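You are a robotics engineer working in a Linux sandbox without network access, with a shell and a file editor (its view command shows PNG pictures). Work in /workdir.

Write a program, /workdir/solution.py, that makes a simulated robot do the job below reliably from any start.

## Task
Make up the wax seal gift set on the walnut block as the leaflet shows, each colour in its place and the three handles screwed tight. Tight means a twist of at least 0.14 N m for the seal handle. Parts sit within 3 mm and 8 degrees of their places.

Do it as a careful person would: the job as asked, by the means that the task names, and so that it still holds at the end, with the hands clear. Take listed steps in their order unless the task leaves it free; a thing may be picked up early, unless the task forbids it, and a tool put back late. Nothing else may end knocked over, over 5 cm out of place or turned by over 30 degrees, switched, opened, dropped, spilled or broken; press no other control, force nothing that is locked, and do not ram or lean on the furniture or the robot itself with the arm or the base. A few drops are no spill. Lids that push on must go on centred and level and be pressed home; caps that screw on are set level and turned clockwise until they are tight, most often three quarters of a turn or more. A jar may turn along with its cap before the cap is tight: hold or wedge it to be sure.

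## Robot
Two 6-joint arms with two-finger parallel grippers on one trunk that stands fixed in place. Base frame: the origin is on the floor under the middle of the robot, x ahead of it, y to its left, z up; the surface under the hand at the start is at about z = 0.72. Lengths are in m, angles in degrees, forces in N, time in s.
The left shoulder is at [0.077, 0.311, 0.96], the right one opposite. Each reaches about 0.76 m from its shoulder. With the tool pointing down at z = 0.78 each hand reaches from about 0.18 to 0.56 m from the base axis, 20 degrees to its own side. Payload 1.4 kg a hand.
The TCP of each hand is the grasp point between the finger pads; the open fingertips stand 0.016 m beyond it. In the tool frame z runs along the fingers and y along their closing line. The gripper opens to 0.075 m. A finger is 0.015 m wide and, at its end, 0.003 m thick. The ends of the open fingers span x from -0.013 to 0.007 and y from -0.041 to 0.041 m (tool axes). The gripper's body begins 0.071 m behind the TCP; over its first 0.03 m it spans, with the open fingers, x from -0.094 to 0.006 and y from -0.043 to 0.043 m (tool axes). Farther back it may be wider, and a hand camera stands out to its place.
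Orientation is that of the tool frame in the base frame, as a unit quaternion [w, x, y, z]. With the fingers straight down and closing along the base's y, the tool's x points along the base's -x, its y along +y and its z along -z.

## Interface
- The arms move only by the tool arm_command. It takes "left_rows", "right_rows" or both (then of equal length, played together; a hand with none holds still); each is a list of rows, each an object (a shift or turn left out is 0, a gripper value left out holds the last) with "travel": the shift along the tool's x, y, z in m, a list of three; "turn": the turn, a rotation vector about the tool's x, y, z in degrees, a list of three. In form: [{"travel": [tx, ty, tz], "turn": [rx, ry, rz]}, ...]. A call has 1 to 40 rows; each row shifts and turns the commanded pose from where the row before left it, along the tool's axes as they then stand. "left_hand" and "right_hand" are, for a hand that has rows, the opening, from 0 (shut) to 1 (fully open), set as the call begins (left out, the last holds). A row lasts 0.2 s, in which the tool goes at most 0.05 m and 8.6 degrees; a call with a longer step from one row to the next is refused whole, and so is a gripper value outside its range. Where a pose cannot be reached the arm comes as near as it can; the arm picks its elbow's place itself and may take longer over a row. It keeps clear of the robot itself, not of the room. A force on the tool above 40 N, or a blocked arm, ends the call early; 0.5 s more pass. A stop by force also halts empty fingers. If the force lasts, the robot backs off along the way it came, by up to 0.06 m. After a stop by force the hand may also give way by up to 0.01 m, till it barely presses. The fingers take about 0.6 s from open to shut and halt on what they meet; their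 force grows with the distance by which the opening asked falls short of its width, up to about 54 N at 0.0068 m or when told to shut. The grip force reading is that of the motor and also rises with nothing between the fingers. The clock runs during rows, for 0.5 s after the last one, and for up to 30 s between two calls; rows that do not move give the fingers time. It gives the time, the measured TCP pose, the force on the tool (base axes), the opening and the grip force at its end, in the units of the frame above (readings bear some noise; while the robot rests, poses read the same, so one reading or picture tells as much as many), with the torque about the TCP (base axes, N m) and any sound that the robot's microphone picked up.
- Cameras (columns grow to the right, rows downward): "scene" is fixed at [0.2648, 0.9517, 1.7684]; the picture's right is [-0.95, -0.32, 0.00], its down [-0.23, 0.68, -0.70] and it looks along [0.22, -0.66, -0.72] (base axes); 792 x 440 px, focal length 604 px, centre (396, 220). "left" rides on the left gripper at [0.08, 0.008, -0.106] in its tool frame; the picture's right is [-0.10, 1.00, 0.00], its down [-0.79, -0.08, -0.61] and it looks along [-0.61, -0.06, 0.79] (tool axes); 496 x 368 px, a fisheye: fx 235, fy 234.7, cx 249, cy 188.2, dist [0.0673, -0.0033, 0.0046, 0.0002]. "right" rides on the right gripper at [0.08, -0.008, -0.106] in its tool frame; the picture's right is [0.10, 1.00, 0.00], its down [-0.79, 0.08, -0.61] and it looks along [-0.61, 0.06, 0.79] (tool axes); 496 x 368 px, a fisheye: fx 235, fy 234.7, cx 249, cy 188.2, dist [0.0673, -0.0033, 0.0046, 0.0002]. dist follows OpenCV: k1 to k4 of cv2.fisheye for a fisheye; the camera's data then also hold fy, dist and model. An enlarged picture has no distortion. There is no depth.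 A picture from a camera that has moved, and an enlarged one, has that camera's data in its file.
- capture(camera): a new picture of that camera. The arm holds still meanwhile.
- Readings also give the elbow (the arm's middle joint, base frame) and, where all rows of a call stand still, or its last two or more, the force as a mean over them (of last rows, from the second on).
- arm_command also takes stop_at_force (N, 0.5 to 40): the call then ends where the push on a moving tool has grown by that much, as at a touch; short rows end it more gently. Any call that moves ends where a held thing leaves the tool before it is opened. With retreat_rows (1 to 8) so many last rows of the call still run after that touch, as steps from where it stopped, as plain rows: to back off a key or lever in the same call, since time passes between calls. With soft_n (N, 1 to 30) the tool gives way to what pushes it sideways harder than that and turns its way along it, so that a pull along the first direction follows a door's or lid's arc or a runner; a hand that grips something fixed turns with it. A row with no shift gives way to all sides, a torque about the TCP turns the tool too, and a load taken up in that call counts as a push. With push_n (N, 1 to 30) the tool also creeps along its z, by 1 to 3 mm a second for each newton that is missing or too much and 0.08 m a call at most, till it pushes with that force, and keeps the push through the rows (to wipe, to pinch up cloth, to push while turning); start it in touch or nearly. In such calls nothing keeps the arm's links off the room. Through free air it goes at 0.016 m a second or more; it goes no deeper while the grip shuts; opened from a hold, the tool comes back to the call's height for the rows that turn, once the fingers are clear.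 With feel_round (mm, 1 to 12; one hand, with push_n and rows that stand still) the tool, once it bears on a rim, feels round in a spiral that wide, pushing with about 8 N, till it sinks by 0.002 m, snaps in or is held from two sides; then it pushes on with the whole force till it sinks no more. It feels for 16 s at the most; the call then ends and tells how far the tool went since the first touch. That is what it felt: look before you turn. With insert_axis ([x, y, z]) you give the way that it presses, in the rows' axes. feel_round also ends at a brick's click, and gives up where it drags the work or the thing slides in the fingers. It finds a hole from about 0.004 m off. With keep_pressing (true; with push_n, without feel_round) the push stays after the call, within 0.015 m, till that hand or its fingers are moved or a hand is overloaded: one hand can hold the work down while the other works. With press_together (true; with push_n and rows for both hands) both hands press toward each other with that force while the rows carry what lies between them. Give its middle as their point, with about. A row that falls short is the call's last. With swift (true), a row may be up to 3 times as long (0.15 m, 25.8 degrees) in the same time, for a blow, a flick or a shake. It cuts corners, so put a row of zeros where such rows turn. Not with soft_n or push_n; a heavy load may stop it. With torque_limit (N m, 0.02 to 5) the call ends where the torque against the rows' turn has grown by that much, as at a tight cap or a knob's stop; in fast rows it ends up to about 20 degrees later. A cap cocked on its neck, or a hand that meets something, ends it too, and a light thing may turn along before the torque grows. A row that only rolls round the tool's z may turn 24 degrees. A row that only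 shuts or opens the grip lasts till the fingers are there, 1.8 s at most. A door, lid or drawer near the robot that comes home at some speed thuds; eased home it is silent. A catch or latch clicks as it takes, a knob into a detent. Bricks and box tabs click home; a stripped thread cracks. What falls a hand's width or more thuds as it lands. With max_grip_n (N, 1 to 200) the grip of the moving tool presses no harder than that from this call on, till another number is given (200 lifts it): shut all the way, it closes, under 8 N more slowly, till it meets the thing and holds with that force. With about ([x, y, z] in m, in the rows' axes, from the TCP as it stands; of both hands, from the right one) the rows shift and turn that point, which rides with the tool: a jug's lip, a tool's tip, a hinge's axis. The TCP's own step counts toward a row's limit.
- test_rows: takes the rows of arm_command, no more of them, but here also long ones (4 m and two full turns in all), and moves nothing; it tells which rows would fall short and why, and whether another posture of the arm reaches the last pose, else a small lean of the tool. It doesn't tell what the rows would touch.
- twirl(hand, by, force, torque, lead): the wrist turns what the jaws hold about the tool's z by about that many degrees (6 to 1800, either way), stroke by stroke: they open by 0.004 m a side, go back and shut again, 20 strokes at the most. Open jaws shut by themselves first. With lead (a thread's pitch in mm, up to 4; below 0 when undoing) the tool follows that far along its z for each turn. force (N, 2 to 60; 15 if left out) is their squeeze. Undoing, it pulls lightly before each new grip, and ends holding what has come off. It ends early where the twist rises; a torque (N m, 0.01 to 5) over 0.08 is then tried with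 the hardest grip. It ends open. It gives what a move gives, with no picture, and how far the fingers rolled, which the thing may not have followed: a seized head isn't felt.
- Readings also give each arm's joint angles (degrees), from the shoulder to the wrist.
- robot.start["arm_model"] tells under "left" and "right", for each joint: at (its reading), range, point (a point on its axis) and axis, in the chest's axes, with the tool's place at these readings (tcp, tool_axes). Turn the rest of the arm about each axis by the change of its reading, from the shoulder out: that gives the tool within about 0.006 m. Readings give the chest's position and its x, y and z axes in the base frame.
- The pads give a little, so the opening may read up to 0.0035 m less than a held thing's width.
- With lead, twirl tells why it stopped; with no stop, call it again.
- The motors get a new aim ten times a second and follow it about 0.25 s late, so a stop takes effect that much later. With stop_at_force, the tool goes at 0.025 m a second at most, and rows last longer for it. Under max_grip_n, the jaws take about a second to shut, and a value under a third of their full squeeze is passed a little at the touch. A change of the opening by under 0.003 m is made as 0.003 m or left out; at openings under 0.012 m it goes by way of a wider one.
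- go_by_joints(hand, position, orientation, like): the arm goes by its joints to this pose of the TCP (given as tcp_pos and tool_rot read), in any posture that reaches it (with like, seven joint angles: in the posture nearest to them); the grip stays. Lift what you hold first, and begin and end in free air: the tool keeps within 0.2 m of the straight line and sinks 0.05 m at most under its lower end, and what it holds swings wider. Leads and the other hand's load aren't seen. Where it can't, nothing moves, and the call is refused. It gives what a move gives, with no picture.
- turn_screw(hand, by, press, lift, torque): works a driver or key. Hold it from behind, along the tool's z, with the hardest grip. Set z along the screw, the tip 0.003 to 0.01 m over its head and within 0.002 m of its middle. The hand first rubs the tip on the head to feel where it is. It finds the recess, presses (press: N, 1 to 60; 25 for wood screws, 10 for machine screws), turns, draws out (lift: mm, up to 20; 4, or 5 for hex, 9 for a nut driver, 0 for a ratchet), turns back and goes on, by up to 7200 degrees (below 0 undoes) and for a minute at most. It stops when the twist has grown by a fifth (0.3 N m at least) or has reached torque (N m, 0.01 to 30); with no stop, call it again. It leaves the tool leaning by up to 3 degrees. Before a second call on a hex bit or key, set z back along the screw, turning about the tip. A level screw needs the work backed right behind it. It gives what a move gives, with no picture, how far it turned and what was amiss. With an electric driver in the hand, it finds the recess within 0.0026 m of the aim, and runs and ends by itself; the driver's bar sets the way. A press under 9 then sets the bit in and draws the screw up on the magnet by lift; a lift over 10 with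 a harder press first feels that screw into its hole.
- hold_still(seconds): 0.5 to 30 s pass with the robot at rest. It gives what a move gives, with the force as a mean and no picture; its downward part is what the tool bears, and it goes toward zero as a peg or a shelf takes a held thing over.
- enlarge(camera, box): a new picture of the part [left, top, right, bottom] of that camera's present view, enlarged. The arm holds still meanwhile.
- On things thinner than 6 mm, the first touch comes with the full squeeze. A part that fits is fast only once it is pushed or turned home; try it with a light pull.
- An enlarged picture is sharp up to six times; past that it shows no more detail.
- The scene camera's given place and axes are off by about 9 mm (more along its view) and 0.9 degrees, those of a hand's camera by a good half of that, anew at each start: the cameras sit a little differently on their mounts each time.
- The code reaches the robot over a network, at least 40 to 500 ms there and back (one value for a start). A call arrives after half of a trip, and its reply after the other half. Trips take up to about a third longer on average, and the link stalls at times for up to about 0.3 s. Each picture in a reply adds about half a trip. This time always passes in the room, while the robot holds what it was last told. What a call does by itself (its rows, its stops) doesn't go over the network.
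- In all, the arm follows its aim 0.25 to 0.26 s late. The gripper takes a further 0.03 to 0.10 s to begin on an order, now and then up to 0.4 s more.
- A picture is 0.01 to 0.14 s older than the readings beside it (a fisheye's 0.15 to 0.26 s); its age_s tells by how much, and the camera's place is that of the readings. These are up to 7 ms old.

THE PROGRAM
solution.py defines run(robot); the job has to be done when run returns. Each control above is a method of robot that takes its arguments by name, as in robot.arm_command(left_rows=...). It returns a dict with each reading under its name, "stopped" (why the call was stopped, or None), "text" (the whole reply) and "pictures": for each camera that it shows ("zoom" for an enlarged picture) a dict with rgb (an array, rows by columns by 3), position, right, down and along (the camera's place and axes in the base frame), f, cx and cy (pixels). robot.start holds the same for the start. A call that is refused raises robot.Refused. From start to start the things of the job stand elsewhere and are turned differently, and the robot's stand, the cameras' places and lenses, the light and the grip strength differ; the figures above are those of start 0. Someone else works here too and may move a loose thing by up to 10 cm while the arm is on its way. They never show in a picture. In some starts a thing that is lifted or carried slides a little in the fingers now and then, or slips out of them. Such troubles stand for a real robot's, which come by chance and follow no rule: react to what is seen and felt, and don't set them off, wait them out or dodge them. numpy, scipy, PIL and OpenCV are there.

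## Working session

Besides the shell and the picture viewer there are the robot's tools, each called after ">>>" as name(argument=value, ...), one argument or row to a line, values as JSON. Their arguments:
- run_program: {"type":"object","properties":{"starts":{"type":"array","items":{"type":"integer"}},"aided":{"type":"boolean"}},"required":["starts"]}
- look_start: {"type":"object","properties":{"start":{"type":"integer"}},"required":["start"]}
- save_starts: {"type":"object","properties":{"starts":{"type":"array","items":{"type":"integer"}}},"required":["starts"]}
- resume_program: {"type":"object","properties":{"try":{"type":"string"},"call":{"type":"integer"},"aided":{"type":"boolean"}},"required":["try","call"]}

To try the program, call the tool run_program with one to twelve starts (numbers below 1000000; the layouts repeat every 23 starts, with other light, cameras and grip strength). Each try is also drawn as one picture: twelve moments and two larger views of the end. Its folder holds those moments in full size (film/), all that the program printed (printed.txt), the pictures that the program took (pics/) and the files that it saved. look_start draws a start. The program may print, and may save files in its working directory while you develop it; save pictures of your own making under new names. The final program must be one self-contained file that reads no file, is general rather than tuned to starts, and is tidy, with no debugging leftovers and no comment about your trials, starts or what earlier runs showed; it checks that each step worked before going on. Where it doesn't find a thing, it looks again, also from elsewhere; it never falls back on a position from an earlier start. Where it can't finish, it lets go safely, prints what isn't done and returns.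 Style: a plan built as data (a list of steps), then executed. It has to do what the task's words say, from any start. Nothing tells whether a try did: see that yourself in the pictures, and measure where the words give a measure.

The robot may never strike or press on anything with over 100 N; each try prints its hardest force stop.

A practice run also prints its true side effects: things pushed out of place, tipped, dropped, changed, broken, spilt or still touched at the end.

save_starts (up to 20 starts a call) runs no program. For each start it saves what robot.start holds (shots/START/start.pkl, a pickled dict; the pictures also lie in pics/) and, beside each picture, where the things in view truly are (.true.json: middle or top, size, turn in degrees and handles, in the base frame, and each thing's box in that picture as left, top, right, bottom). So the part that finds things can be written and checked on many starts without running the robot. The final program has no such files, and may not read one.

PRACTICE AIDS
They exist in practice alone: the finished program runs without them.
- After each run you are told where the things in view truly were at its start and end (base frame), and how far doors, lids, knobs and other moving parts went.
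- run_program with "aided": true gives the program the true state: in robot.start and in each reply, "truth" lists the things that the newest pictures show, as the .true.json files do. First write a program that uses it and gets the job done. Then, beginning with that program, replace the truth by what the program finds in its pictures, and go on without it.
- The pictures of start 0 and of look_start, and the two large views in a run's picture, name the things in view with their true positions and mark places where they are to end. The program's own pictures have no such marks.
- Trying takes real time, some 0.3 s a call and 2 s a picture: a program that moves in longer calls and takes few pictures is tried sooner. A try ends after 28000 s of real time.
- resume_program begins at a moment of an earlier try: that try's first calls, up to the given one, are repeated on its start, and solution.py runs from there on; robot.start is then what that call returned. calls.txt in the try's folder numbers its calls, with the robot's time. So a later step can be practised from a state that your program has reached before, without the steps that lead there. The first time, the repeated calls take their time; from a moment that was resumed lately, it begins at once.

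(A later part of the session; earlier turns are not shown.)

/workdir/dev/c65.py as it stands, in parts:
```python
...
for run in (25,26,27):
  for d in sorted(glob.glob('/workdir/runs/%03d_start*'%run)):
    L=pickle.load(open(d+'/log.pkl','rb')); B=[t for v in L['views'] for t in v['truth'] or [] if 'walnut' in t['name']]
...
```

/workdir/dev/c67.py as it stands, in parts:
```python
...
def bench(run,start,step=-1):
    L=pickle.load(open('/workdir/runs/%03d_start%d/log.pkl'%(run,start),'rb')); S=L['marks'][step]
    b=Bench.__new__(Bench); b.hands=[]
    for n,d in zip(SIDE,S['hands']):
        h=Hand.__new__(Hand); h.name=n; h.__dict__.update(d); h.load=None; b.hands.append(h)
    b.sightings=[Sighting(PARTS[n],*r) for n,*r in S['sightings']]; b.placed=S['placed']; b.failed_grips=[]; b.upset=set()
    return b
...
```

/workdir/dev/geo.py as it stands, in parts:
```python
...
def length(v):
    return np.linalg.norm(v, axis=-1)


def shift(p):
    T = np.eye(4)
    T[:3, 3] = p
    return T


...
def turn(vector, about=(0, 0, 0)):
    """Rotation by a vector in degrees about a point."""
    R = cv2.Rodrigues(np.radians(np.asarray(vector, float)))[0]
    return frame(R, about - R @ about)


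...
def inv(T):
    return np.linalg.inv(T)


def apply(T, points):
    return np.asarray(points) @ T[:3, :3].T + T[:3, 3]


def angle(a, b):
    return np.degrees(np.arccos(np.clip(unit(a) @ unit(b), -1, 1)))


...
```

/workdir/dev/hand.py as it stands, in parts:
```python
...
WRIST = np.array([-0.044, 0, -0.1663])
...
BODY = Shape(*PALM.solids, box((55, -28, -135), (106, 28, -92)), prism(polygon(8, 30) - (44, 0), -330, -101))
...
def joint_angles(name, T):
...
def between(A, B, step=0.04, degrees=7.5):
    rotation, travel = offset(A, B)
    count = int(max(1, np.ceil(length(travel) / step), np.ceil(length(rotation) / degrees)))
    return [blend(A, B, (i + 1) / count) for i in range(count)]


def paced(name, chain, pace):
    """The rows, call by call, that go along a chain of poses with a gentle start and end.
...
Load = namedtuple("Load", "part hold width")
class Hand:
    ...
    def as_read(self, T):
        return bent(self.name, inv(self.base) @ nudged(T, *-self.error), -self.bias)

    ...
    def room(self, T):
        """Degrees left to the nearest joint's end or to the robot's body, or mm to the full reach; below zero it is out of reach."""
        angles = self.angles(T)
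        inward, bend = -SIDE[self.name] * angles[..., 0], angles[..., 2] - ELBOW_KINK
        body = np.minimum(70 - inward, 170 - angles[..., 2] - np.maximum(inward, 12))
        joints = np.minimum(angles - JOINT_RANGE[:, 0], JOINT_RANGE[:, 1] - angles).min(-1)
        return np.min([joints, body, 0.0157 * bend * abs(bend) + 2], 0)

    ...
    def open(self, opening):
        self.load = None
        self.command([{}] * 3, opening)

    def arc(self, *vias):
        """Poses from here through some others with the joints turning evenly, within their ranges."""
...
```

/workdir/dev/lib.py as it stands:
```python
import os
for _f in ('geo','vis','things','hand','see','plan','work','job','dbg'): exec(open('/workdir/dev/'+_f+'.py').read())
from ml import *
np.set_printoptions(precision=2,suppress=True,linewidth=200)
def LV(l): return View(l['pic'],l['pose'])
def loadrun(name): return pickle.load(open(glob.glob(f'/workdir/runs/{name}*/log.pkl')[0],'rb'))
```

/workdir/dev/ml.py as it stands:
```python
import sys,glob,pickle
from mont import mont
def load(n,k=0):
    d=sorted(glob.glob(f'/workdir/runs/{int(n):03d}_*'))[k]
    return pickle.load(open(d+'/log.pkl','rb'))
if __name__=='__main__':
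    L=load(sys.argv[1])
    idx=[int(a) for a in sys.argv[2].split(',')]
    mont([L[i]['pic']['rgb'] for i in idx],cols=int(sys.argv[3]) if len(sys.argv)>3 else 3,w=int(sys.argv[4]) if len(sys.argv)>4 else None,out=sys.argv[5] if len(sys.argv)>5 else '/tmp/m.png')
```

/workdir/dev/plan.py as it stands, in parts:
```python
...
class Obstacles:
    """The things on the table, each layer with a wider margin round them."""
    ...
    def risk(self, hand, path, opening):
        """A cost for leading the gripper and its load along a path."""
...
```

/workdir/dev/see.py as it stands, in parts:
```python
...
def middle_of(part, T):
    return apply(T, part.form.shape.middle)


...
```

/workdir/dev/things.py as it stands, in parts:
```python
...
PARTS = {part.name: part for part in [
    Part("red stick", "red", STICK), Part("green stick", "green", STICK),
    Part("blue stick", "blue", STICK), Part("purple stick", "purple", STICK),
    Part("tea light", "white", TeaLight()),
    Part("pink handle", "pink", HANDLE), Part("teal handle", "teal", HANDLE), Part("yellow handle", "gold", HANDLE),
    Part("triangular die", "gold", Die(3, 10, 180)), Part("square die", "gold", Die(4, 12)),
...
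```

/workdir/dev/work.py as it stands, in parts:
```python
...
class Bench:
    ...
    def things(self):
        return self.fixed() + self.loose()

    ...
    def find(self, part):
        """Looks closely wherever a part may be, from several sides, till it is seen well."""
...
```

```bash
cd /workdir/dev; grep -n "SETBACK" -B24 -A10 /workdir/runs/030_start25/trace.txt | cut -c1-260
```

```text
419-583  951    fit pink handle q0.74 at [ 34.1 -94.9  20.8] t4.1 moved [4.1 1.9 3.1] [-1.   1.8 -0. ] TRUE[ 2 -2  2] t1
420-585  955   pressed [0.3 1.3 4. ] [ 1.   0.1 -0. ] F [0.2, -1.2, 3.1] M [-0.08, 0.03, -0.02] w25.7
421-586  955    loc q0.44 shown0.36 [-0.  -0.1 -0.2] [ 1.5 -2.5  0.9]
422-586  955    fit pink handle q0.81 at [ 36.6 -98.6  16.1] t2.4 moved [ 1.1  1.1 -2.2] [-0.4  0.7 -0.5] TRUE[ 3 -3  2] t3
423-586  955   corner 2.2
424-588  958   lag [1.4 0.3 2.5]
425-589  958    loc q0.44 shown0.35 [-0.  0. -0.] [-0.4  0.3 -0.1]
426-589  958    fit pink handle q0.83 at [ 36.5 -99.9  24.6] t0.7 moved [-0.9  0.2  1. ] [-0.1 -0.4 -0. ] TRUE[ 2 -2  2] t5
427-591  964   pressed [1.3 2.8 4.3] [1.5 0.1 0.4] F [3.4, -0.4, 2.4] M [-0.03, 0.06, -0.02] w25.7
428-592  964    loc q0.44 shown0.35 [ 0.1 -0.1 -0. ] [ 0.2 -0.1  0.1]
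429-592  964    fit pink handle q0.82 at [ 37.1 -92.9  15.7] t3.4 moved [1.7 0.3 0.9] [-0.1  1.4 -0.6] TRUE[ 3 -4  3] t5
430-592  964   corner 1.9
431-594  967   lag [0.3 0.6 0.5]
432-595  967    loc q0.43 shown0.34 [0.  0.  0.2] [ 0.1 -0.  -0.1]
433-595  967    anchor right 11 innov [ 0.2  0.3 -0. ] [ 1.2 -0.3  0.5] bias [ 0.3  0.1  0.3  2.4 -2.1 -0.2] base [506.   72.5 748.4]
434-595  967    fit pink handle q0.85 at [ 35.8 -99.8  22.8] t0.6 moved [-0.8  0.5 -0.9] [-0.3 -0.4  0.1] TRUE[ 3 -3  3] t8
435-597  976   pressed [1.6 2.8 4.2] [ 1.1 -0.3  0.4] F [4.0, -1.0, 2.6] M [-0.07, -0.01, 0.0] w25.7
436-598  976    loc q0.43 shown0.35 [-0.  -0.1 -0.3] [ 0.2 -0.3 -0. ]
437-598  976    fit pink handle q0.73 at [ 38.5 -94.3  14.4] t2.0 moved [ 0.7 -0.2  4.4] [ 0.2  1.4 -1.6] TRUE[ 3 -5  4] t10
438-598  976   corner 0.4
439-601  980  stroke right 132 lean40
440-606  992    loc q0.38 shown0.20 [-0.  -1.1 -0.4] [-1.6 -0.3 -1.2]
441-606  992    fit hexagonal die q0.70 at [ 35.7 -99.6  -5.9] t1.7 moved [-0.9 -1.4 -0.4] [-0.6  0.6  0.9] TRUE[ 3 -1 -2] t0
442-606  992    fit pink handle q0.08 at [ 35.2 -99.2  13.9] t0.5 moved [1.  1.  0.2] [ 0.7 -0.6 -1.2] TRUE[ 2 59 -4] t0
443:606  992 SETBACK the pink handle does not show on its die
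444-606  992 RECOVER 
445-609  998 STEP 14 the pink handle tight on the hexagonal die cpu 91
446-612 1004    loc q0.43 shown0.46 [0.1 0.  0.1] [-1.8  1.8  0.2]
447-612 1004    anchor right 12 innov [0.1 0.  0.1] [-1.8  1.8  0.2] bias [ 0.3  0.   0.3  2.5 -2.1 -0.2] base [506.1  72.4 748.6]
448-612 1004    fit pink handle q0.06 at [  36.5 -100.8   15.7] t1.5 moved [-1.5 -0.3 -0. ] [0.3 0.1 1.5] TRUE[ 1 60 -6] t0
449-612 1004  sits pink handle False 0.7
450-615 1008    loc q0.39 shown0.80 [0.  0.2 0.1] [-1.5  1.4 -0.3]
451-615 1008    fit pink handle q0.13 at [  39.5 -101.5   12.5] t2.8 moved [-0.6 -2.7 -0.3] [ 1.7 -1.1 -1.7] TRUE[-1 61 -3] t0
452-615 1008  sits pink handle False 0.7
453-618 1013    loc q0.43 shown0.32 [ 0.5 -0.6  0.3] [-1.8 -0.9  0.3]
--
589-777 1345    fit pink handle q0.71 at [ 35.3 -99.5   9.3] t1.4 moved [ 1.   2.3 -1.1] [ 1.5 -0.6 -0.6] TRUE[2 0 0] t0
590-777 1345   gap -0.6 err [-1.4 -0.1  0.3] F [-3.8, -3.9, -1.6] M [0.04, 0.02, 0.07]
591-780 1355   shut w25.3 g43.0 F [2.9, 0.5, 0.5]
592-782 1359   pressed [-0.1  2.3  1.6] [ 1.1 -0.3  2.4] F [1.6, -0.3, 3.9] M [0.0, -0.01, 0.28] w25.3
593-784 1361    loc q0.43 shown0.55 [-0.   0.2  0.1] [-0.1 -1.2  0.5]
594-784 1361    fit hexagonal die q0.69 at [  35.7 -100.4   -6.3] t0.5 moved [ 0.5 -0.1 -3.7] [-0.3 -0.5  0.5] TRUE[ 2  0 -1] t0
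595-784 1361    fit pink handle q0.74 at [  35.7 -100.6    9.2] t1.5 moved [-1.8  0.8 -0.1] [ 0.5  1.1 -0.5] TRUE[2 0 0] t0
596-784 1361   gap -0.5 err [-0.1 -1.2  0.5] F [-2.8, -0.5, 0.9] M [0.01, -0.02, 0.06]
597-787 1367   shut w25.3 g43.5 F [2.7, 0.3, 1.3]
598-790 1372   pressed [1.2 3.9 2.2] [ 1.1 -0.7  2.2] F [-3.2, -1.6, 1.4] M [0.06, -0.06, 0.3] w25.3
599-792 1373    loc q0.42 shown0.54 [-0.   0.3  0.3] [-0.7 -0.2  0.3]
600-792 1373    fit hexagonal die q0.70 at [  35.7 -100.3   -6.5] t0.5 moved [ 0.5 -0.  -4.1] [-0.3 -0.4  0.3] TRUE[ 2  0 -1] t0
601-792 1373    fit pink handle q0.72 at [  35.8 -100.4    8.9] t1.4 moved [-1.8  0.7  0.4] [ 0.5  1.1 -0.6] TRUE[2 0 1] t0
602-792 1373   gap -0.6 err [-0.7 -0.2  0.3] F [0.8, -0.4, 0.4] M [0.02, -0.03, 0.01]
603-794 1376 STEP 15 the yellow handle tight on the triangular die cpu 102
604-797 1382    see yellow ha 0.87 [ -78 -294   -7] t84 TRUE[4 2 0] t83
605-797 1382  take right  cost 1.0 w27 open49 lean15 roll-0 skew0 room21
606-800 1386    see yellow ha 0.89 [ -79 -294   -7] t85 TRUE[5 2 0] t83
607-800 1386  take right  cost -0.5 w27 open49 lean17 roll-4 skew0 room21
608-806 1393   shut w25.3 g37.0 F [0.2, -0.3, 0.5]
609-808 1395   lag [ 0.   0.5 -3.4]
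610-809 1395    fit yellow handle q0.81 at [-115.3 -289.7   32.5] t85.9 moved [ 1.2  0.5 -0.1] [-0.   0.2  0.8] TRUE[ 4  2 -2] t84
611-809 1395  put True [-32.  -40.   14.2] r[  -0.   -0. -108.]
612-810 1400   ! right F [ 4.3  1.  -1. ] stopped in row 22 (right hand): the force on the tool passed its limit at 40 N (the readings are from after the stop); the commanded pose is now the measured one stopped in row 22 (right hand): the force on the tool pa
613:810 1400 SETBACK the right arm was stopped: stopped in row 22 (right hand): the force on the tool passed its limit at 40 N (the readings are from after the stop); the commanded pose is now the measured one
614-810 1400 RECOVER 
615-811 1402   ! right F [ 1.1  0.1 -1.5] stopped in row 5 (right hand): the force on the tool passed its limit at 40 N (the readings are from after the stop); the commanded pose is now the measured one right hand out of reach, approached as far as the arm can
616:811 1402 SETBACK the right arm was stopped: stopped in row 5 (right hand): the force on the tool passed its limit at 40 N (the readings are from after the stop); the commanded pose is now the measured one
617-812 1408   ! right F [ 0.8 -1.1  1.2] stopped in row 30 (right hand): the force on the tool changed by as much as was asked; the commanded pose now lies on the row's line, as far along as the tool got stopped in row 30 (right hand): the force on the tool c
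618-813 1409   pressed [ 2.6  0.8 36.4] [ 0.2 -1.  -0.1] F [0.9, -0.7, 2.4] M [0.01, 0.01, 0.0] w25.4
619-816 1413 STEP 15 the yellow handle tight on the triangular die cpu 104
620-819 1416    see yellow ha 0.70 [  40 -279   -1] t83 TRUE[2 1 0] t83
621-819 1416  take right  cost 0.5 w27 open49 lean13 roll0 skew0 room28
622-822 1432    see yellow ha 0.70 [  41 -281   -1] t83 TRUE[1 3 0] t83
623-822 1432  take right  cost -0.4 w27 open49 lean14 roll-6 skew0 room32
624-828 1440   shut w25.1 g37.3 F [1.7, 0.1, 2.9]
625-830 1442   lag [-0.   0.3 -2.4]
626-831 1442    fit yellow handle q0.72 at [   2.4 -279.7   36.5] t83.4 moved [-2.   1.3 -0.7] [-3.1  0.8 -2.1] TRUE[ 2  2 -1] t83
```

```bash
cd /workdir/dev; sed -n 805,816p /workdir/runs/030_start25/calls.txt | cut -c1-330; sed -n 612,618p /workdir/runs/030_start25/trace.txt; cat mo.py | head -40; ls /workdir/runs/030_start25/ /workdir/runs/030_start25/film
```

```text
805 1391.0 s arm_command
806 1392.9 s arm_command
807 1394.1 s arm_command
808 1394.8 s arm_command
809 1394.9 s enlarge
810 1400.1 s arm_command
811 1401.7 s arm_command
812 1408.3 s arm_command
813 1409.1 s arm_command
814 1410.4 s arm_command
815 1412.0 s arm_command
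816 1412.7 s arm_command
810 1400   ! right F [ 4.3  1.  -1. ] stopped in row 22 (right hand): the force on the tool passed its limit at 40 N (the readings are from after the stop); the commanded pose is now the measured one stopped in row 22 (right hand): the force on the tool passed its limit at 40 N (the readings are from after the stop); the commanded pose is now the measured one
810 1400 SETBACK the right arm was stopped: stopped in row 22 (right hand): the force on the tool passed its limit at 40 N (the readings are from after the stop); the commanded pose is now the measured one
810 1400 RECOVER 
811 1402   ! right F [ 1.1  0.1 -1.5] stopped in row 5 (right hand): the force on the tool passed its limit at 40 N (the readings are from after the stop); the commanded pose is now the measured one right hand out of reach, approached as far as the arm can: row 5 (row 5: the arm can't take that pose from this posture; short by 0.005 m and 0.0 degrees) | stopped in row 5 (right hand): the force on the tool passed its limit at 40 N (the readings are from af
811 1402 SETBACK the right arm was stopped: stopped in row 5 (right hand): the force on the tool passed its limit at 40 N (the readings are from after the stop); the commanded pose is now the measured one
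812 1408   ! right F [ 0.8 -1.1  1.2] stopped in row 30 (right hand): the force on the tool changed by as much as was asked; the commanded pose now lies on the row's line, as far along as the tool got stopped in row 30 (right hand): the force on the tool changed by as much as was asked; the commanded pose now lies on the row's line, as far along as the tool got
813 1409   pressed [ 2.6  0.8 36.4] [ 0.2 -1.  -0.1] F [0.9, -0.7, 2.4] M [0.01, 0.01, 0.0] w25.4
"""mo.py RUN start:call ... [cols= w=] raw pictures (o: with overlay)"""
import sys; from ov import *
A=dict(a.split('=') for a in sys.argv[2:] if '=' in a); ims=[]
for a in sys.argv[2:]:
    if '=' in a: continue
    s,c=a.split(':'); o=c.endswith('o'); c=c.rstrip('o')
    if c.startswith('f'):
        f=sorted(glob.glob(rundir(sys.argv[1],s)+'/film/*.png'))[int(c[1:])]; im=Image.open(f).convert('RGB'); c=f.split('/')[-1]
    else:
        r=views(sys.argv[1],s)[int(c)]; v=getview(sys.argv[1],s,r)
        im=Image.fromarray(overlay(v,[(FIXTURE,HERE,(0,255,255))]*('loc' in r)+[(PARTS[n].form.shape,T,(255,0,255)) for n,T,q in r['items']]) if o else v.rgb)
    ImageDraw.Draw(im).text((3,15),'%s:%s'%(s,c),fill=(255,255,0)); ims.append(np.array(im))
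mont(ims,cols=int(A.get('cols',3)),w=int(A['w']) if 'w' in A else None)
/workdir/runs/030_start25/:
calls.txt
film
film.png
log.pkl
pics
printed.txt
solution.py
trace.txt

/workdir/runs/030_start25/film:
00_0s.png
01_48s.png
02_104s.png
03_168s.png
04_274s.png
05_420s.png
06_641s.png
07_801s.png
08_990s.png
09_1227s.png
10_1510s.png
11_1799s.png
```

```bash
cd /workdir/dev; cat c67.py; OMP_NUM_THREADS=1 python3 mo.py 30 25:f8 25:f10 25:809o 25:598o 25:595o 25:586o cols=3 w=520
```

```text
from lib import *
def bench(run,start,step=-1):
    L=pickle.load(open('/workdir/runs/%03d_start%d/log.pkl'%(run,start),'rb')); S=L['marks'][step]
    b=Bench.__new__(Bench); b.hands=[]
    for n,d in zip(SIDE,S['hands']):
        h=Hand.__new__(Hand); h.name=n; h.__dict__.update(d); h.load=None; b.hands.append(h)
    b.sightings=[Sighting(PARTS[n],*r) for n,*r in S['sightings']]; b.placed=S['placed']; b.failed_grips=[]; b.upset=set()
    return b
if __name__=='__main__':
  for st in (9,32):
    b=bench(27,st); s=max((s for s in b.sightings if s.part.form is HANDLE and s.score>.25),key=lambda s:s.pose[0,3]); T=s.pose
    O=Obstacles(b.fixed()+b.loose(but=s))
    surface, relief = apply(T, HANDLE.shape.surface), Relief([(HANDLE.shape, T)]); fingers=np.r_[FINGERS[-1].surface, FINGERS[1].surface]
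    for z in (62,16):
      crest=apply(T,z*MM*Z)+Z*.012
      for hand,lean,roll in product(b.hands,(62,68,72,76),(-90,90)):
        best=(-99,)
        for aside in range(-12,13,2):
            out = unit((crest - apply(hand.base, hub(hand.name))) * [1, 1, 0])
            flat = tool_pose(crest, np.degrees(np.arctan2(out[1], out[0])) + aside, lean) @ turn(Z * roll) @ shift(-16 * MM * Z)
            ov=np.arange(-10,30,1.)
            poses = np.array([shift(out * o*MM) @ flat for o in ov]); poses[:,2,3]-= .006
            r=hand.room(poses); k=np.flatnonzero(r>3)
            if len(k): best=max(best,(ov[k[-1]],aside,O.crowding(poses[k[-1:]],np.zeros(1),np.zeros(1))[0],list(hand.angles(poses[k[-1]]).round())))
        print(st,z,hand.name,lean,roll,best)
```

View /tmp/m.png

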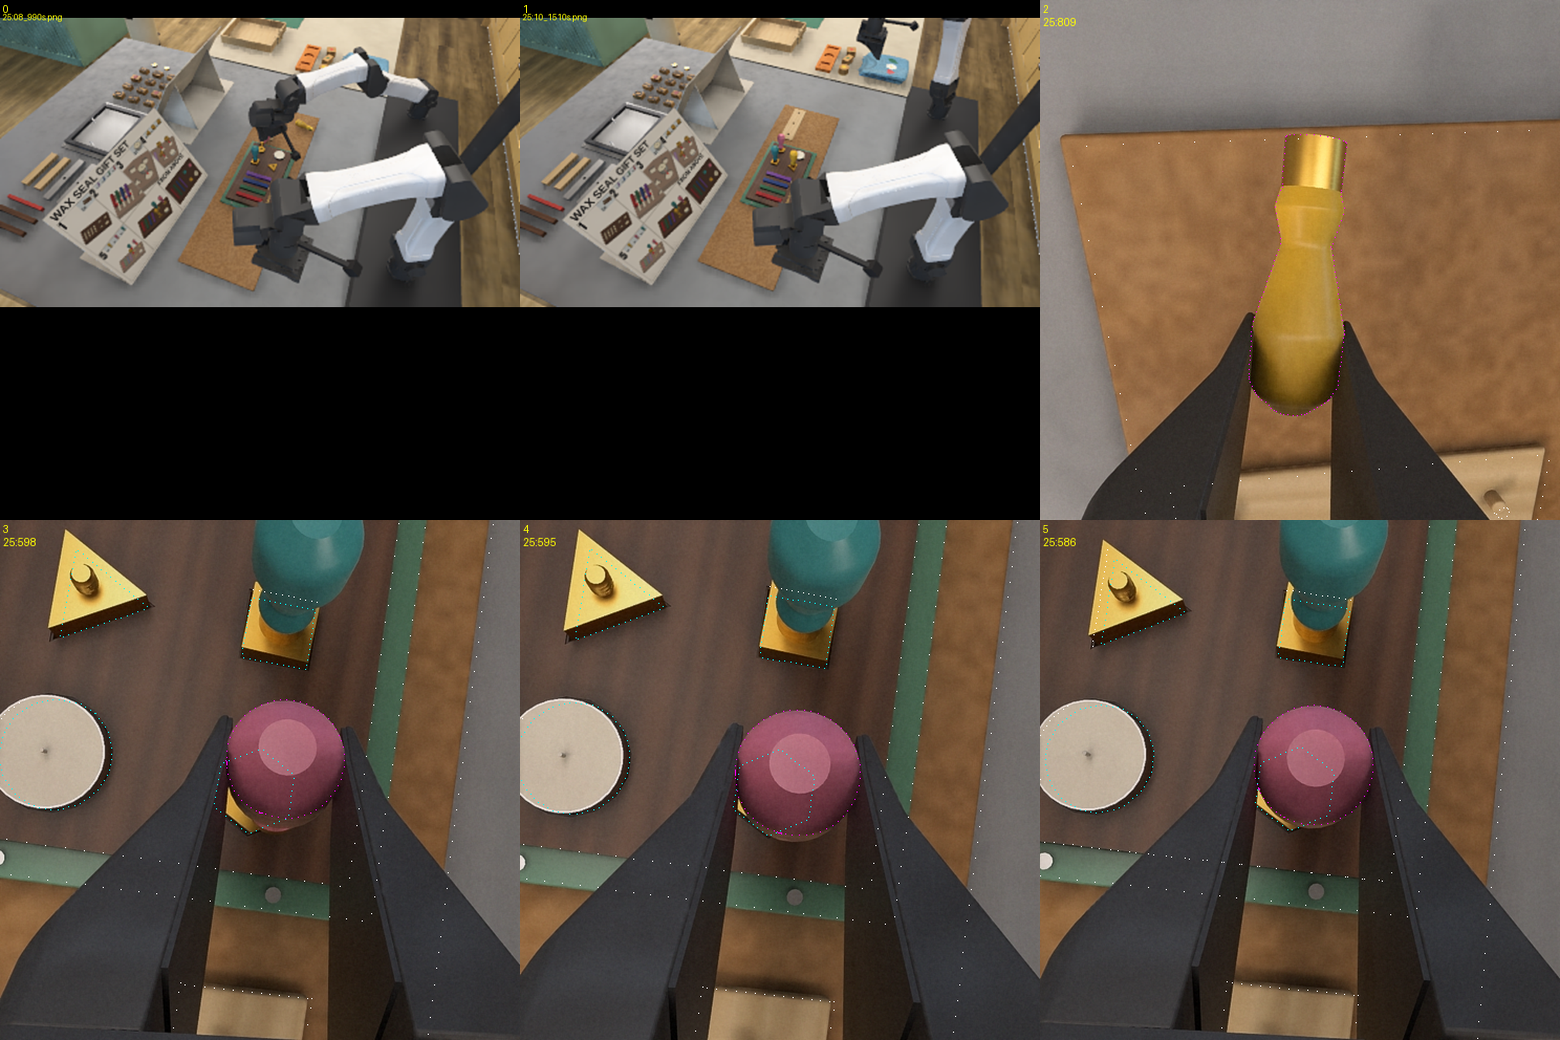

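```bash
cd /workdir/dev; cat lib.py; cat > c69.py <<'E'
from lib import *
from c67 import bench
def at(run,start,step,call):
    b=bench(run,start,step); L=pickle.load(open('/workdir/runs/%03d_start%d/log.pkl'%(run,start),'rb'))
    v=[v for v in L['views'] if v['call']==call][0]; h=[h for h in b.hands if h.name==v['hand']][0]
    h.base,h.bias,h.error=v['base'],v['bias'],v['error']
    h.reply={h.name+'_tcp_pos':v['reading'][:3,3],h.name+'_tool_rot':np.roll(Rotation.from_matrix(v['reading'][:3,:3]).as_quat(),1),h.name+'_width':v['width']}
    h.aim=h.reading
    if v['load']: h.load=Load(PARTS[v['load'][0]],v['load'][1],v['width'])
    return b,h,v
if __name__=='__main__':
    b,h,v=at(30,25,-2,809); print(b.placed.keys()); b.sightings=[s for s in b.sightings if s.part.name!='yellow handle']
    goal=shift([-.032,-.04,.0142])@turn(Z*-108); T=shift(Z*.029)@goal@h.load.hold
    O=Obstacles(b.things()); h.error=np.zeros((2,3))
    paths=[h.arc(*[shift(Z*max(0,level-P[2,3]))@P for P in (h.pose,T)],T) for level in (-1,.06,.1,.14,.19)]
    print([O.risk(h,p,h.width) for p in paths]); p=min(paths,key=lambda p:O.risk(h,p,h.width))
    chain=[h.aim]
    for P in p: chain+=between(chain[-1],h.as_read(P),.047,8.2)
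    calls=paced(h.name,chain,10); P=h.aim
    for i,r in enumerate(calls[0]):
        P=P@shift(r['travel'])@turn(r['turn']); W=h.base@P
        print(i+1,(W[:3,3]*1000).round(),joint_angles(h.name,P).round(),'z',W[:3,2].round(2),'x',W[:3,0].round(2),'wrist',(apply(W,WRIST)*1000).round(),'low %.0f'%(apply(W,BODY.corners)[:,2].min()*1000),'room %.0f'%h.room(W))
E
OMP_NUM_THREADS=1 python3 c69.py
```

```text
import os
for _f in ('geo','vis','things','hand','see','plan','work','job','dbg'): exec(open('/workdir/dev/'+_f+'.py').read())
from ml import *
np.set_printoptions(precision=2,suppress=True,linewidth=200)
def LV(l): return View(l['pic'],l['pose'])
def loadrun(name): return pickle.load(open(glob.glob(f'/workdir/runs/{name}*/log.pkl')[0],'rb'))
dict_keys(['red stick', 'green stick', 'blue stick', 'purple stick', 'tea light', 'square die', 'hexagonal die', 'triangular die', 'teal handle', 'pink handle'])
[np.float64(374.85), np.float64(199.95), np.float64(128.15), np.float64(19.45), np.float64(15.65)]
1 [ -44. -294.   42.] [ 6. 63. 56. 73. 10. 12.] z [-0.22  0.15 -0.97] x [-0.97  0.12  0.23] wrist [  34. -324.  193.] low 76 room 18
2 [ -39. -294.   46.] [ 6. 63. 54. 73. 10. 12.] z [-0.2   0.15 -0.97] x [-0.97  0.12  0.22] wrist [  37. -323.  197.] low 81 room 17
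3 [ -32. -293.   51.] [ 6. 63. 52. 74. 10. 12.] z [-0.18  0.15 -0.97] x [-0.97  0.12  0.2 ] wrist [  41. -323.  204.] low 89 room 16
4 [ -22. -292.   58.] [ 6. 64. 49. 75. 10. 12.] z [-0.15  0.15 -0.98] x [-0.98  0.12  0.17] wrist [  46. -322.  213.] low 98 room 16
5 [ -12. -291.   66.] [ 6. 64. 46. 76. 10. 12.] z [-0.12  0.16 -0.98] x [-0.98  0.11  0.14] wrist [  51. -322.  223.] low 109 room 15
6 [  -3. -290.   74.] [ 6. 65. 43. 77. 10. 12.] z [-0.09  0.16 -0.98] x [-0.99  0.11  0.11] wrist [  55. -322.  233.] low 119 room 14
7 [   4. -290.   81.] [ 6. 65. 41. 77. 10. 12.] z [-0.06  0.16 -0.98] x [-0.99  0.11  0.08] wrist [  58. -321.  241.] low 128 room 13
8 [  10. -289.   88.] [ 6. 65. 38. 78. 10. 12.] z [-0.04  0.16 -0.99] x [-0.99  0.11  0.06] wrist [  61. -321.  249.] low 137 room 11
9 [  17. -288.   95.] [ 6. 66. 36. 79. 10. 12.] z [-0.02  0.17 -0.99] x [-0.99  0.11  0.04] wrist [  63. -321.  257.] low 146 room 9
10 [  21. -288.  100.] [ 6. 66. 34. 79. 10. 12.] z [ 0.    0.17 -0.99] x [-0.99  0.11  0.02] wrist [  64. -321.  263.] low 152 room 8
11 [  25. -288.  105.] [ 6. 66. 32. 80. 10. 12.] z [ 0.02  0.17 -0.99] x [-0.99  0.11  0.  ] wrist [  65. -321.  269.] low 159 room 7
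12 [  28. -287.  110.] [ 6. 66. 31. 80. 10. 12.] z [ 0.04  0.17 -0.98] x [-0.99  0.11 -0.02] wrist [  66. -320.  274.] low 163 room 6
13 [  32. -287.  115.] [ 6. 67. 29. 81. 10. 12.] z [ 0.05  0.17 -0.98] x [-0.99  0.11 -0.03] wrist [  67. -320.  280.] low 168 room 5
14 [  35. -286.  119.] [ 6. 67. 28. 81. 10. 12.] z [ 0.07  0.17 -0.98] x [-0.99  0.11 -0.05] wrist [  68. -320.  284.] low 172 room 5
15 [  37. -286.  122.] [ 6. 67. 27. 81. 10. 12.] z [ 0.08  0.17 -0.98] x [-0.99  0.11 -0.06] wrist [  68. -320.  288.] low 175 room 4
16 [  39. -286.  126.] [ 6. 67. 26. 82. 10. 12.] z [ 0.09  0.18 -0.98] x [-0.99  0.11 -0.07] wrist [  68. -320.  292.] low 178 room 4
17 [  41. -286.  129.] [ 6. 67. 24. 82. 10. 12.] z [ 0.1   0.18 -0.98] x [-0.99  0.11 -0.08] wrist [  68. -320.  296.] low 181 room 4
18 [  44. -286.  133.] [ 6. 67. 23. 82. 10. 12.] z [ 0.11  0.18 -0.98] x [-0.99  0.11 -0.09] wrist [  68. -320.  300.] low 185 room 3
19 [  46. -285.  137.] [ 6. 67. 22. 83. 10. 12.] z [ 0.12  0.18 -0.98] x [-0.99  0.11 -0.1 ] wrist [  69. -320.  303.] low 188 room 3
20 [  48. -283.  138.] [ 6. 67. 22. 82. 10. 12.] z [ 0.13  0.19 -0.97] x [-0.99  0.1  -0.12] wrist [  69. -318.  305.] low 188 room 3
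21 [  50. -279.  138.] [ 6. 66. 23. 81. 11. 11.] z [ 0.14  0.2  -0.97] x [-0.99  0.09 -0.13] wrist [  69. -316.  305.] low 188 room 3
22 [  52. -275.  138.] [ 7. 66. 24. 79. 11. 11.] z [ 0.15  0.21 -0.97] x [-0.99  0.08 -0.14] wrist [  69. -313.  305.] low 187 room 4
23 [  54. -271.  138.] [ 7. 65. 25. 78. 12. 10.] z [ 0.16  0.22 -0.96] x [-0.99  0.06 -0.15] wrist [  70. -311.  305.] low 187 room 4
24 [  55. -267.  138.] [ 7. 65. 27. 77. 12. 10.] z [ 0.17  0.23 -0.96] x [-0.98  0.05 -0.17] wrist [  70. -308.  305.] low 186 room 4
25 [  57. -263.  138.] [ 8. 64. 28. 75. 13.  9.] z [ 0.18  0.25 -0.95] x [-0.98  0.03 -0.18] wrist [  70. -305.  305.] low 185 room 5
26 [  59. -258.  139.] [ 8. 64. 29. 74. 14.  9.] z [ 0.2   0.26 -0.94] x [-0.98  0.02 -0.2 ] wrist [  70. -302.  305.] low 185 room 6
27 [  61. -254.  139.] [ 8. 63. 31. 72. 14.  8.] z [ 0.21  0.28 -0.94] x [-0.98  0.   -0.21] wrist [  70. -299.  305.] low 184 room 6
28 [  62. -250.  139.] [ 8. 63. 31. 71. 15.  8.] z [ 0.21  0.28 -0.93] x [-0.97 -0.01 -0.22] wrist [  69. -297.  305.] low 184 room 7
29 [  63. -248.  140.] [ 9. 62. 32. 70. 15.  7.] z [ 0.22  0.29 -0.93] x [-0.97 -0.02 -0.23] wrist [  69. -296.  305.] low 183 room 7
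30 [  63. -247.  140.] [ 9. 62. 33. 70. 15.  7.] z [ 0.22  0.3  -0.93] x [-0.97 -0.02 -0.24] wrist [  69. -295.  305.] low 183 room 7
```

```bash
cd /workdir/runs; for d in 029_* 030_*; do awk -v d=$d '/ take /{m=($0~/MAKESHIFT/); t=$0} /pressed/&&m{print d, t; print "      ", $0; getline; while($0~/!/){getline}; print "      ", $0; m=0}' $d/trace.txt; done | cut -c1-170
```

```text
029_start10  94  215  take left MAKESHIFT cost 6.7 w27 open39 lean39 roll38 skew0 room25
        99  224   pressed [-3.3 -0.4  8.7] [-0.8  1.5 -0.9] F [-10.3, 7.9, 15.0] M [0.38, 0.39, 0.07] w39.0
       100  226   shut w25.5 g36.0 F [-5.3, 1.5, 4.3]
029_start32 114  280  take left MAKESHIFT cost 6.9 w27 open33 lean50 roll-33 skew0 room23
       118  290   pressed [ 0.  -3.1  8.7] [-1.3 -0.  -0.7] F [-6.2, 4.0, 10.0] M [0.06, 0.21, -0.02] w32.9
       119  291   shut w25.3 g34.5 F [-5.0, 2.2, 4.2]
029_start33  99  226  take left MAKESHIFT cost 8.0 w27 open33 lean43 roll43 skew0 room28
       103  234   pressed [ 2.1 -2.6  8.1] [-1.1 -0.4 -0.6] F [-6.8, 3.3, 8.2] M [0.14, 0.13, 0.03] w32.8
       104  236   shut w25.6 g35.3 F [-0.8, 2.1, 2.8]
029_start34  68  137  take right MAKESHIFT cost 10.5 w27 open39 lean55 roll42 skew0 room23
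        73  146   pressed [4.6 1.2 7. ] [ 0.6 -1.  -0.5] F [-0.2, 0.2, 3.7] M [-0.01, 0.09, -0.02] w38.6
        74  148   shut w24.6 g31.7 F [-2.8, -2.0, 1.5]
029_start55 135  371  take left MAKESHIFT cost 10.7 w27 open39 lean47 roll-29 skew0 room29
       139  382   pressed [ 3.3 -1.3  5. ] [-0.3 -0.9 -0. ] F [-3.8, 2.0, 2.4] M [-0.01, 0.02, 0.02] w38.9
       140  384   shut w25.3 g34.8 F [-4.2, 1.7, 0.9]
029_start57  71  138  take right MAKESHIFT cost 10.7 w27 open39 lean53 roll37 skew0 room18
        75  148   pressed [3.5 1.9 7.8] [ 0.5 -0.4 -0. ] F [-4.3, -1.3, 10.0] M [-0.02, 0.31, 0.08] w39.0
        76  150   shut w25.0 g33.0 F [3.0, 1.8, 2.5]
029_start78 114  315  take left MAKESHIFT cost 7.0 w27 open33 lean44 roll-34 skew0 room23
       119  326   pressed [ 1.6 -1.1  8.4] [-0.4 -0.1 -0.2] F [-3.1, 1.8, 10.8] M [0.12, 0.25, -0.01] w33.0
       120  328   shut w25.3 g34.9 F [-0.5, 0.2, 4.2]
029_start9 131  349  take left MAKESHIFT cost 7.6 w27 open33 lean48 roll-40 skew0 room25
       137  359   pressed [ 4.8 -4.5 10.4] [-1.  -1.4 -0.1] F [-5.9, 1.0, 5.7] M [0.02, 0.1, 0.01] w33.0
       138  361   shut w24.6 g33.9 F [-3.4, 0.6, 3.6]
030_start10 357  571  take left MAKESHIFT cost 7.8 w27 open33 lean45 roll-42 skew0 room27
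       361  579   pressed [-1.3  0.6  8.6] [-0.2  0.7  0.1] F [-14.6, 7.5, 16.8] M [0.3, 0.38, 0.06] w33.0
       362  580   shut w25.5 g34.9 F [-3.7, 1.9, 5.0]
030_start10 399  651  take right MAKESHIFT cost 3.0 w27 open39 lean25 roll4 skew0 room53
       415  674   pressed [-0.   0.7  3.2] [ 0.1 -0.  -0.1] F [0.6, 0.8, 5.9] M [0.08, -0.02, -0.08] w25.5
       421  683    see teal hand 0.82 [-147 -445  -16] t85 TRUE[10  3  0] t83
030_start3 371  733  take left MAKESHIFT cost 6.8 w27 open39 lean45 roll35 skew0 room20
       375  744   pressed [-6.1  7.8  5.9] [3.  1.9 0.4] F [-15.8, 4.1, 20.8] M [0.2, 0.46, 0.14] w39.2
       376  746 SETBACK the left arm was stopped: stopped in row 1 (left hand): the force on the tool passed its limit at 40 N (the readings are from after the stop); the
030_start3 386  775  take left MAKESHIFT cost 9.9 w27 open39 lean45 roll33 skew0 room19
       390  786   pressed [-5.6  6.1  6.2] [ 3.   1.8 -0.1] F [-16.0, 5.4, 19.6] M [0.17, 0.33, 0.17] w39.2
       391  788   shut w25.2 g39.0 F [-2.4, 0.3, 3.7]
030_start34 377  577  take right MAKESHIFT cost 12.0 w27 open39 lean53 roll43 skew0 room16
       381  586   pressed [3.3 1.2 6.9] [ 0.4 -1.  -0.1] F [-6.2, -2.2, 4.7] M [0.0, 0.07, -0.04] w38.9
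       382  588   shut w25.1 g32.6 F [-4.8, -2.8, 2.6]
030_start4 486  803  take right MAKESHIFT cost 5.6 w27 open39 lean23 roll19 skew0 room18
       501  825   pressed [-0.6 -0.2  1.4] [-0.1  0.2  0.1] F [-0.9, 1.1, 4.2] M [0.07, -0.03, -0.04] w25.4
       507  836    see teal hand 0.67 [-201 -207  -16] t88 TRUE[6 1 0] t84; yellow ha 0.57 [ -74 -318   -7] t86 TRUE[6 0 0] t84
030_start7 521  896  take right MAKESHIFT cost 7.9 w27 open33 lean44 roll-44 skew0 room26
       526  904   pressed [1.5 2.2 7.7] [ 0.8 -0.7  0.5] F [-6.0, -2.2, 5.5] M [-0.06, 0.03, -0.02] w32.2
       527  905   shut w25.2 g38.1 F [1.8, -1.0, 3.1]
030_start7 537  933  take right MAKESHIFT cost 12.2 w27 open39 lean35 roll35 skew0 room12
       541  942   pressed [-1.4 -3.1  6.9] [-0.5  0.3 -0.1] F [-14.9, -3.7, 16.3] M [-0.11, 0.4, 0.04] w39.0
       542  944   shut w25.7 g33.7 F [-5.1, -2.9, 4.0]
030_start9 375  667  take left MAKESHIFT cost 7.6 w27 open33 lean52 roll-39 skew0 room27
       380  676   pressed [ 1.8 -3.4  9.8] [-0.8 -0.5 -0.4] F [-7.7, 3.6, 8.2] M [0.09, 0.26, -0.03] w33.0
       381  678   shut w25.3 g34.6 F [1.4, -0.3, 3.2]
```

```bash
cd /workdir/dev; cat > c70.py <<'E'
from lib import *
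import sys,re
R=[]
for run in sys.argv[1:]:
  for d in sorted(glob.glob('/workdir/runs/%03d_start*'%int(run))):
    L=pickle.load(open(d+'/log.pkl','rb')); V={v['call']:v for v in L['views']}
    cur=None
    for l in open(d+'/trace.txt'):
        if ' put True' in l: cur=dict(d=d.split('/')[-1],c=[],calls=[],tr=[]); R.append(cur)
        elif 'STEP' in l or ' stroke' in l: cur=None
        elif cur is not None and 'corner' in l:
            cur['c'].append(float(l.split()[-1])); cur['calls'].append(int(l.split()[0])); v=V[cur['calls'][-1]]
            n,T,q=v['items'][-1]; cur['name']=n; cur['tr'].append(last)
            if 'steep' not in cur:
                eye=v['pose'][:3,3]; cur['steep']=angle(eye-T[:3,3],Z); cur['dist']=length(eye-middle_of(PARTS[n],T))
                tool=v['pose']@inv(v['mount']); cur['lean']=angle(tool[:3,2],-Z); cur['roll']=angle(tool[:3,1],Z)-90; cur['hx']=(inv(T)@tool)[:3,3]*1000; cur['yaw']=angle(tool[:3,1],T[:3,1])
        if ' fit ' in l: last=l[l.find('TRUE'):].strip()
R=[r for r in R if r['c']]
for k in ('handle','stick','die','light'):
    S=sorted([r for r in R if k in r['name']],key=lambda r:r['steep']); print(k,len(S),'mean tries %.2f'%np.mean([len(r['c']) for r in S]))
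    for r in S:
        if len(r['c'])>(0 if k=='handle' and r['steep']<30 else 1): print('  ',r['d'],r['calls'][0],r['name'][:6],'view %.0f d%.0f lean %.0f roll %.0f'%(r['steep'],r['dist']*1000,r['lean'],r['roll']),r['hx'].round(),r['c'],r['tr'][-1])
    a=np.array([[r['steep'],len(r['c'])] for r in S])
    print([(lo,int(((a[:,0]>=lo)&(a[:,0]<lo+10)).sum()),round(a[(a[:,0]>=lo)&(a[:,0]<lo+10),1].mean(),1)) for lo in range(0,90,10) if ((a[:,0]>=lo)&(a[:,0]<lo+10)).any()])
E
OMP_NUM_THREADS=1 python3 c70.py 25 30
```

```text
handle 55 mean tries 1.35
   025_start2 633 pink h view 5 d156 lean 43 roll -0 [ 4. -0. 65.] [0.6] TRUE[ 2 -1  2] t2
   030_start25 586 pink h view 6 d160 lean 42 roll -1 [ 3.  0. 67.] [2.2, 1.9, 0.4] TRUE[ 3 -5  4] t10
   030_start4 891 yellow view 16 d163 lean 60 roll 1 [ 6.  1. 64.] [-0.5] TRUE[2 0 1] t1
   030_start25 645 pink h view 17 d156 lean 60 roll -0 [ 4. -0. 63.] [-0.5] TRUE[ 1 -1  1] t1
   025_start8 389 teal h view 18 d160 lean 60 roll 2 [ 3.  0. 63.] [1.8] TRUE[ 3  0 -1] t2
   030_start28 390 teal h view 18 d162 lean 60 roll -0 [13.  3. 65.] [0.9] TRUE[ 1  0 -1] t1
   030_start31 363 teal h view 18 d155 lean 60 roll 0 [ 5.  0. 63.] [-1.1] TRUE[2 0 1] t1
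   025_start8 757 yellow view 19 d163 lean 60 roll 0 [ 7.  1. 65.] [-0.8] TRUE[2 0 1] t1
   030_start10 775 yellow view 22 d163 lean 60 roll -0 [ 7. -0. 70.] [-0.9] TRUE[4 4 4] t1
   030_start31 692 yellow view 29 d155 lean 75 roll -1 [ 7.  0. 64.] [-0.9] TRUE[1 1 1] t0
   025_start3 433 teal h view 63 d149 lean 51 roll -1 [ 9. -0. 62.] [4.1, 1.0] TRUE[ 1 -1  0] t1
   025_start10 356 teal h view 63 d147 lean 50 roll -0 [ 9.  1. 63.] [4.4, 1.2] TRUE[ 1 -1  0] t2
   030_start3 658 pink h view 64 d148 lean 52 roll 0 [ 9.  1. 61.] [4.1, 0.7] TRUE[2 0 0] t1
   025_start11 710 pink h view 64 d144 lean 51 roll -1 [ 9.  1. 63.] [3.8, -0.2] TRUE[ 1 -2  1] t0
   030_start28 755 yellow view 66 d137 lean 53 roll 1 [ 7. -0. 59.] [4.9, 0.2] TRUE[2 1 0] t0
   030_start7 777 yellow view 66 d126 lean 59 roll 0 [ 6.  1. 60.] [5.0, 4.6, 0.4] TRUE[3 2 0] t0
   025_start11 482 teal h view 72 d139 lean 60 roll 1 [ 9.  1. 61.] [4.6, 0.8] TRUE[3 0 0] t1
   030_start34 896 yellow view 73 d138 lean 61 roll 0 [ 6. -3. 59.] [4.2, 0.1] TRUE[ 2 -1  0] t1
   030_start1 323 teal h view 74 d146 lean 62 roll 2 [ 8.  1. 61.] [4.7, 1.1] TRUE[2 1 0] t1
   030_start28 557 pink h view 75 d137 lean 62 roll 1 [ 7.  0. 60.] [4.1, 4.2, 0.3] TRUE[2 1 0] t1
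   030_start1 719 yellow view 79 d141 lean 68 roll 1 [ 7.  2. 60.] [3.8, 4.5, 0.5] TRUE[2 1 0] t2
   030_start31 530 pink h view 79 d134 lean 70 roll 0 [ 8.  1. 59.] [4.2, 0.3] TRUE[2 1 0] t0
   025_start2 798 yellow view 80 d129 lean 70 roll 1 [ 5. -2. 61.] [4.5, 4.1, 0.8] TRUE[2 0 0] t6
[(0, 2, np.float64(2.0)), (10, 6, np.float64(1.0)), (20, 2, np.float64(1.0)), (50, 3, np.float64(1.0)), (60, 33, np.float64(1.2)), (70, 7, np.float64(2.1)), (80, 2, np.float64(2.0))]
stick 82 mean tries 1.51
   030_start3 168 blue s view 39 d122 lean 17 roll -1 [-23.   1.  25.] [3.6, 2.4] TRUE[ 1  0 -1] t0
   030_start34 113 red st view 45 d148 lean 15 roll 1 [-3.  0. 26.] [7.3, 0.3] TRUE[0 0 0] t180
   025_start11 113 red st view 46 d155 lean 15 roll 3 [-4. -0. 27.] [7.2, 7.1, 7.5, 0.5] TRUE[ 0  0 -1] t180
   025_start3 203 purple view 47 d138 lean 18 roll 10 [-1.  1. 23.] [3.5, 3.2] TRUE[ 2  0 -2] t3
   030_start10 114 green  view 47 d140 lean 19 roll 1 [ 1.  1. 23.] [8.5, 0.1] TRUE[0 1 0] t0
   030_start3 202 purple view 47 d139 lean 18 roll 10 [-2.  2. 23.] [3.6, 3.2] TRUE[ 2 -1 -2] t2
   025_start6 91 red st view 50 d147 lean 21 roll -2 [ 4.  1. 26.] [7.5, -0.1] TRUE[0 0 1] t2
   025_start6 187 purple view 59 d143 lean 31 roll -1 [ 2.  1. 25.] [6.3, 8.3, 2.0] TRUE[ 3 -1 -1] t1
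   025_start11 160 green  view 60 d154 lean 31 roll -2 [ 5.  0. 28.] [5.3, 0.1] TRUE[ 0 -1 -1] t0
   030_start31 175 purple view 60 d141 lean 31 roll 0 [-4. -0. 26.] [5.8, 1.4] TRUE[ 2  0 -2] t0
   025_start8 150 blue s view 60 d141 lean 32 roll 5 [-3.  1. 26.] [6.6, 1.7] TRUE[ 1  0 -1] t1
   030_start4 311 purple view 60 d148 lean 30 roll 1 [-3.  0. 26.] [7.1, 5.8, 1.2] TRUE[ 3  0 -1] t0
   030_start34 178 blue s view 60 d141 lean 31 roll -0 [-1. -0. 22.] [5.5, 2.8] TRUE[ 2  0 -1] t1
   025_start8 185 purple view 60 d140 lean 32 roll 2 [-2. -0. 25.] [8.0, 5.5, 8.6, 2.3] TRUE[ 4 -1 -3] t0
   025_start11 195 blue s view 61 d147 lean 31 roll 2 [-1.  0. 23.] [6.2, 1.8] TRUE[ 3 -1 -1] t0
   025_start6 153 blue s view 61 d143 lean 32 roll 1 [-3. -0. 24.] [8.7, 2.5] TRUE[ 3 -1 -3] t0
   030_start34 212 purple view 64 d160 lean 30 roll 0 [23.  0. 20.] [6.9, 8.5, 8.7, 4.7, 8.9, 2.9] TRUE[ 4 -1 -2] t1
   030_start28 192 purple view 64 d166 lean 31 roll -1 [-29.  -0.  20.] [5.9, 8.4, 8.1, 2.2] TRUE[ 3  0 -2] t0
   030_start4 255 purple view 64 d163 lean 32 roll 2 [-27.  -1.  27.] [8.4, 8.5, 8.2, 8.2] TRUE[ 4 -1 -2] t5
   025_start11 231 purple view 65 d165 lean 30 roll 1 [23.  0. 19.] [6.2, 8.6, 8.8, 6.0, 8.9, 8.9, 8.9] TRUE[ 5 -1 -1] t4
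   025_start0 179 blue s view 67 d171 lean 32 roll -0 [-30.   0.  23.] [7.9, 7.9, 4.7, 3.3] TRUE[ 3  1 -1] t178
[(30, 5, np.float64(1.2)), (40, 32, np.float64(1.2)), (50, 29, np.float64(1.1)), (60, 16, np.float64(2.8))]
die 60 mean tries 1.10
   025_start7 352 hexago view 52 d134 lean 30 roll 0 [ 1.  2. 34.] [5.6, 1.5] TRUE[ 2  0 -1] t1
   030_start7 287 hexago view 52 d135 lean 30 roll 0 [ 2.  2. 35.] [6.4, 0.9] TRUE[ 2  0 -1] t1
   030_start25 315 hexago view 55 d143 lean 30 roll 0 [ 0. -4. 33.] [6.5, 1.3] TRUE[ 2  1 -1] t1
   030_start4 411 square view 59 d150 lean 31 roll 0 [ 3.  4. 34.] [6.5, 0.5] TRUE[ 2 -1  0] t0
   030_start10 309 triang view 65 d147 lean 41 roll -1 [-7. -0. 35.] [5.7, 0.2] TRUE[-3 -4 -1] t0
   025_start2 329 hexago view 65 d139 lean 40 roll -0 [ 5.  3. 34.] [5.7, 0.8] TRUE[3 1 0] t0
[(40, 9, np.float64(1.0)), (50, 21, np.float64(1.2)), (60, 27, np.float64(1.1)), (70, 3, np.float64(1.0))]
light 20 mean tries 1.00
[(50, 17, np.float64(1.0)), (60, 3, np.float64(1.0))]
```

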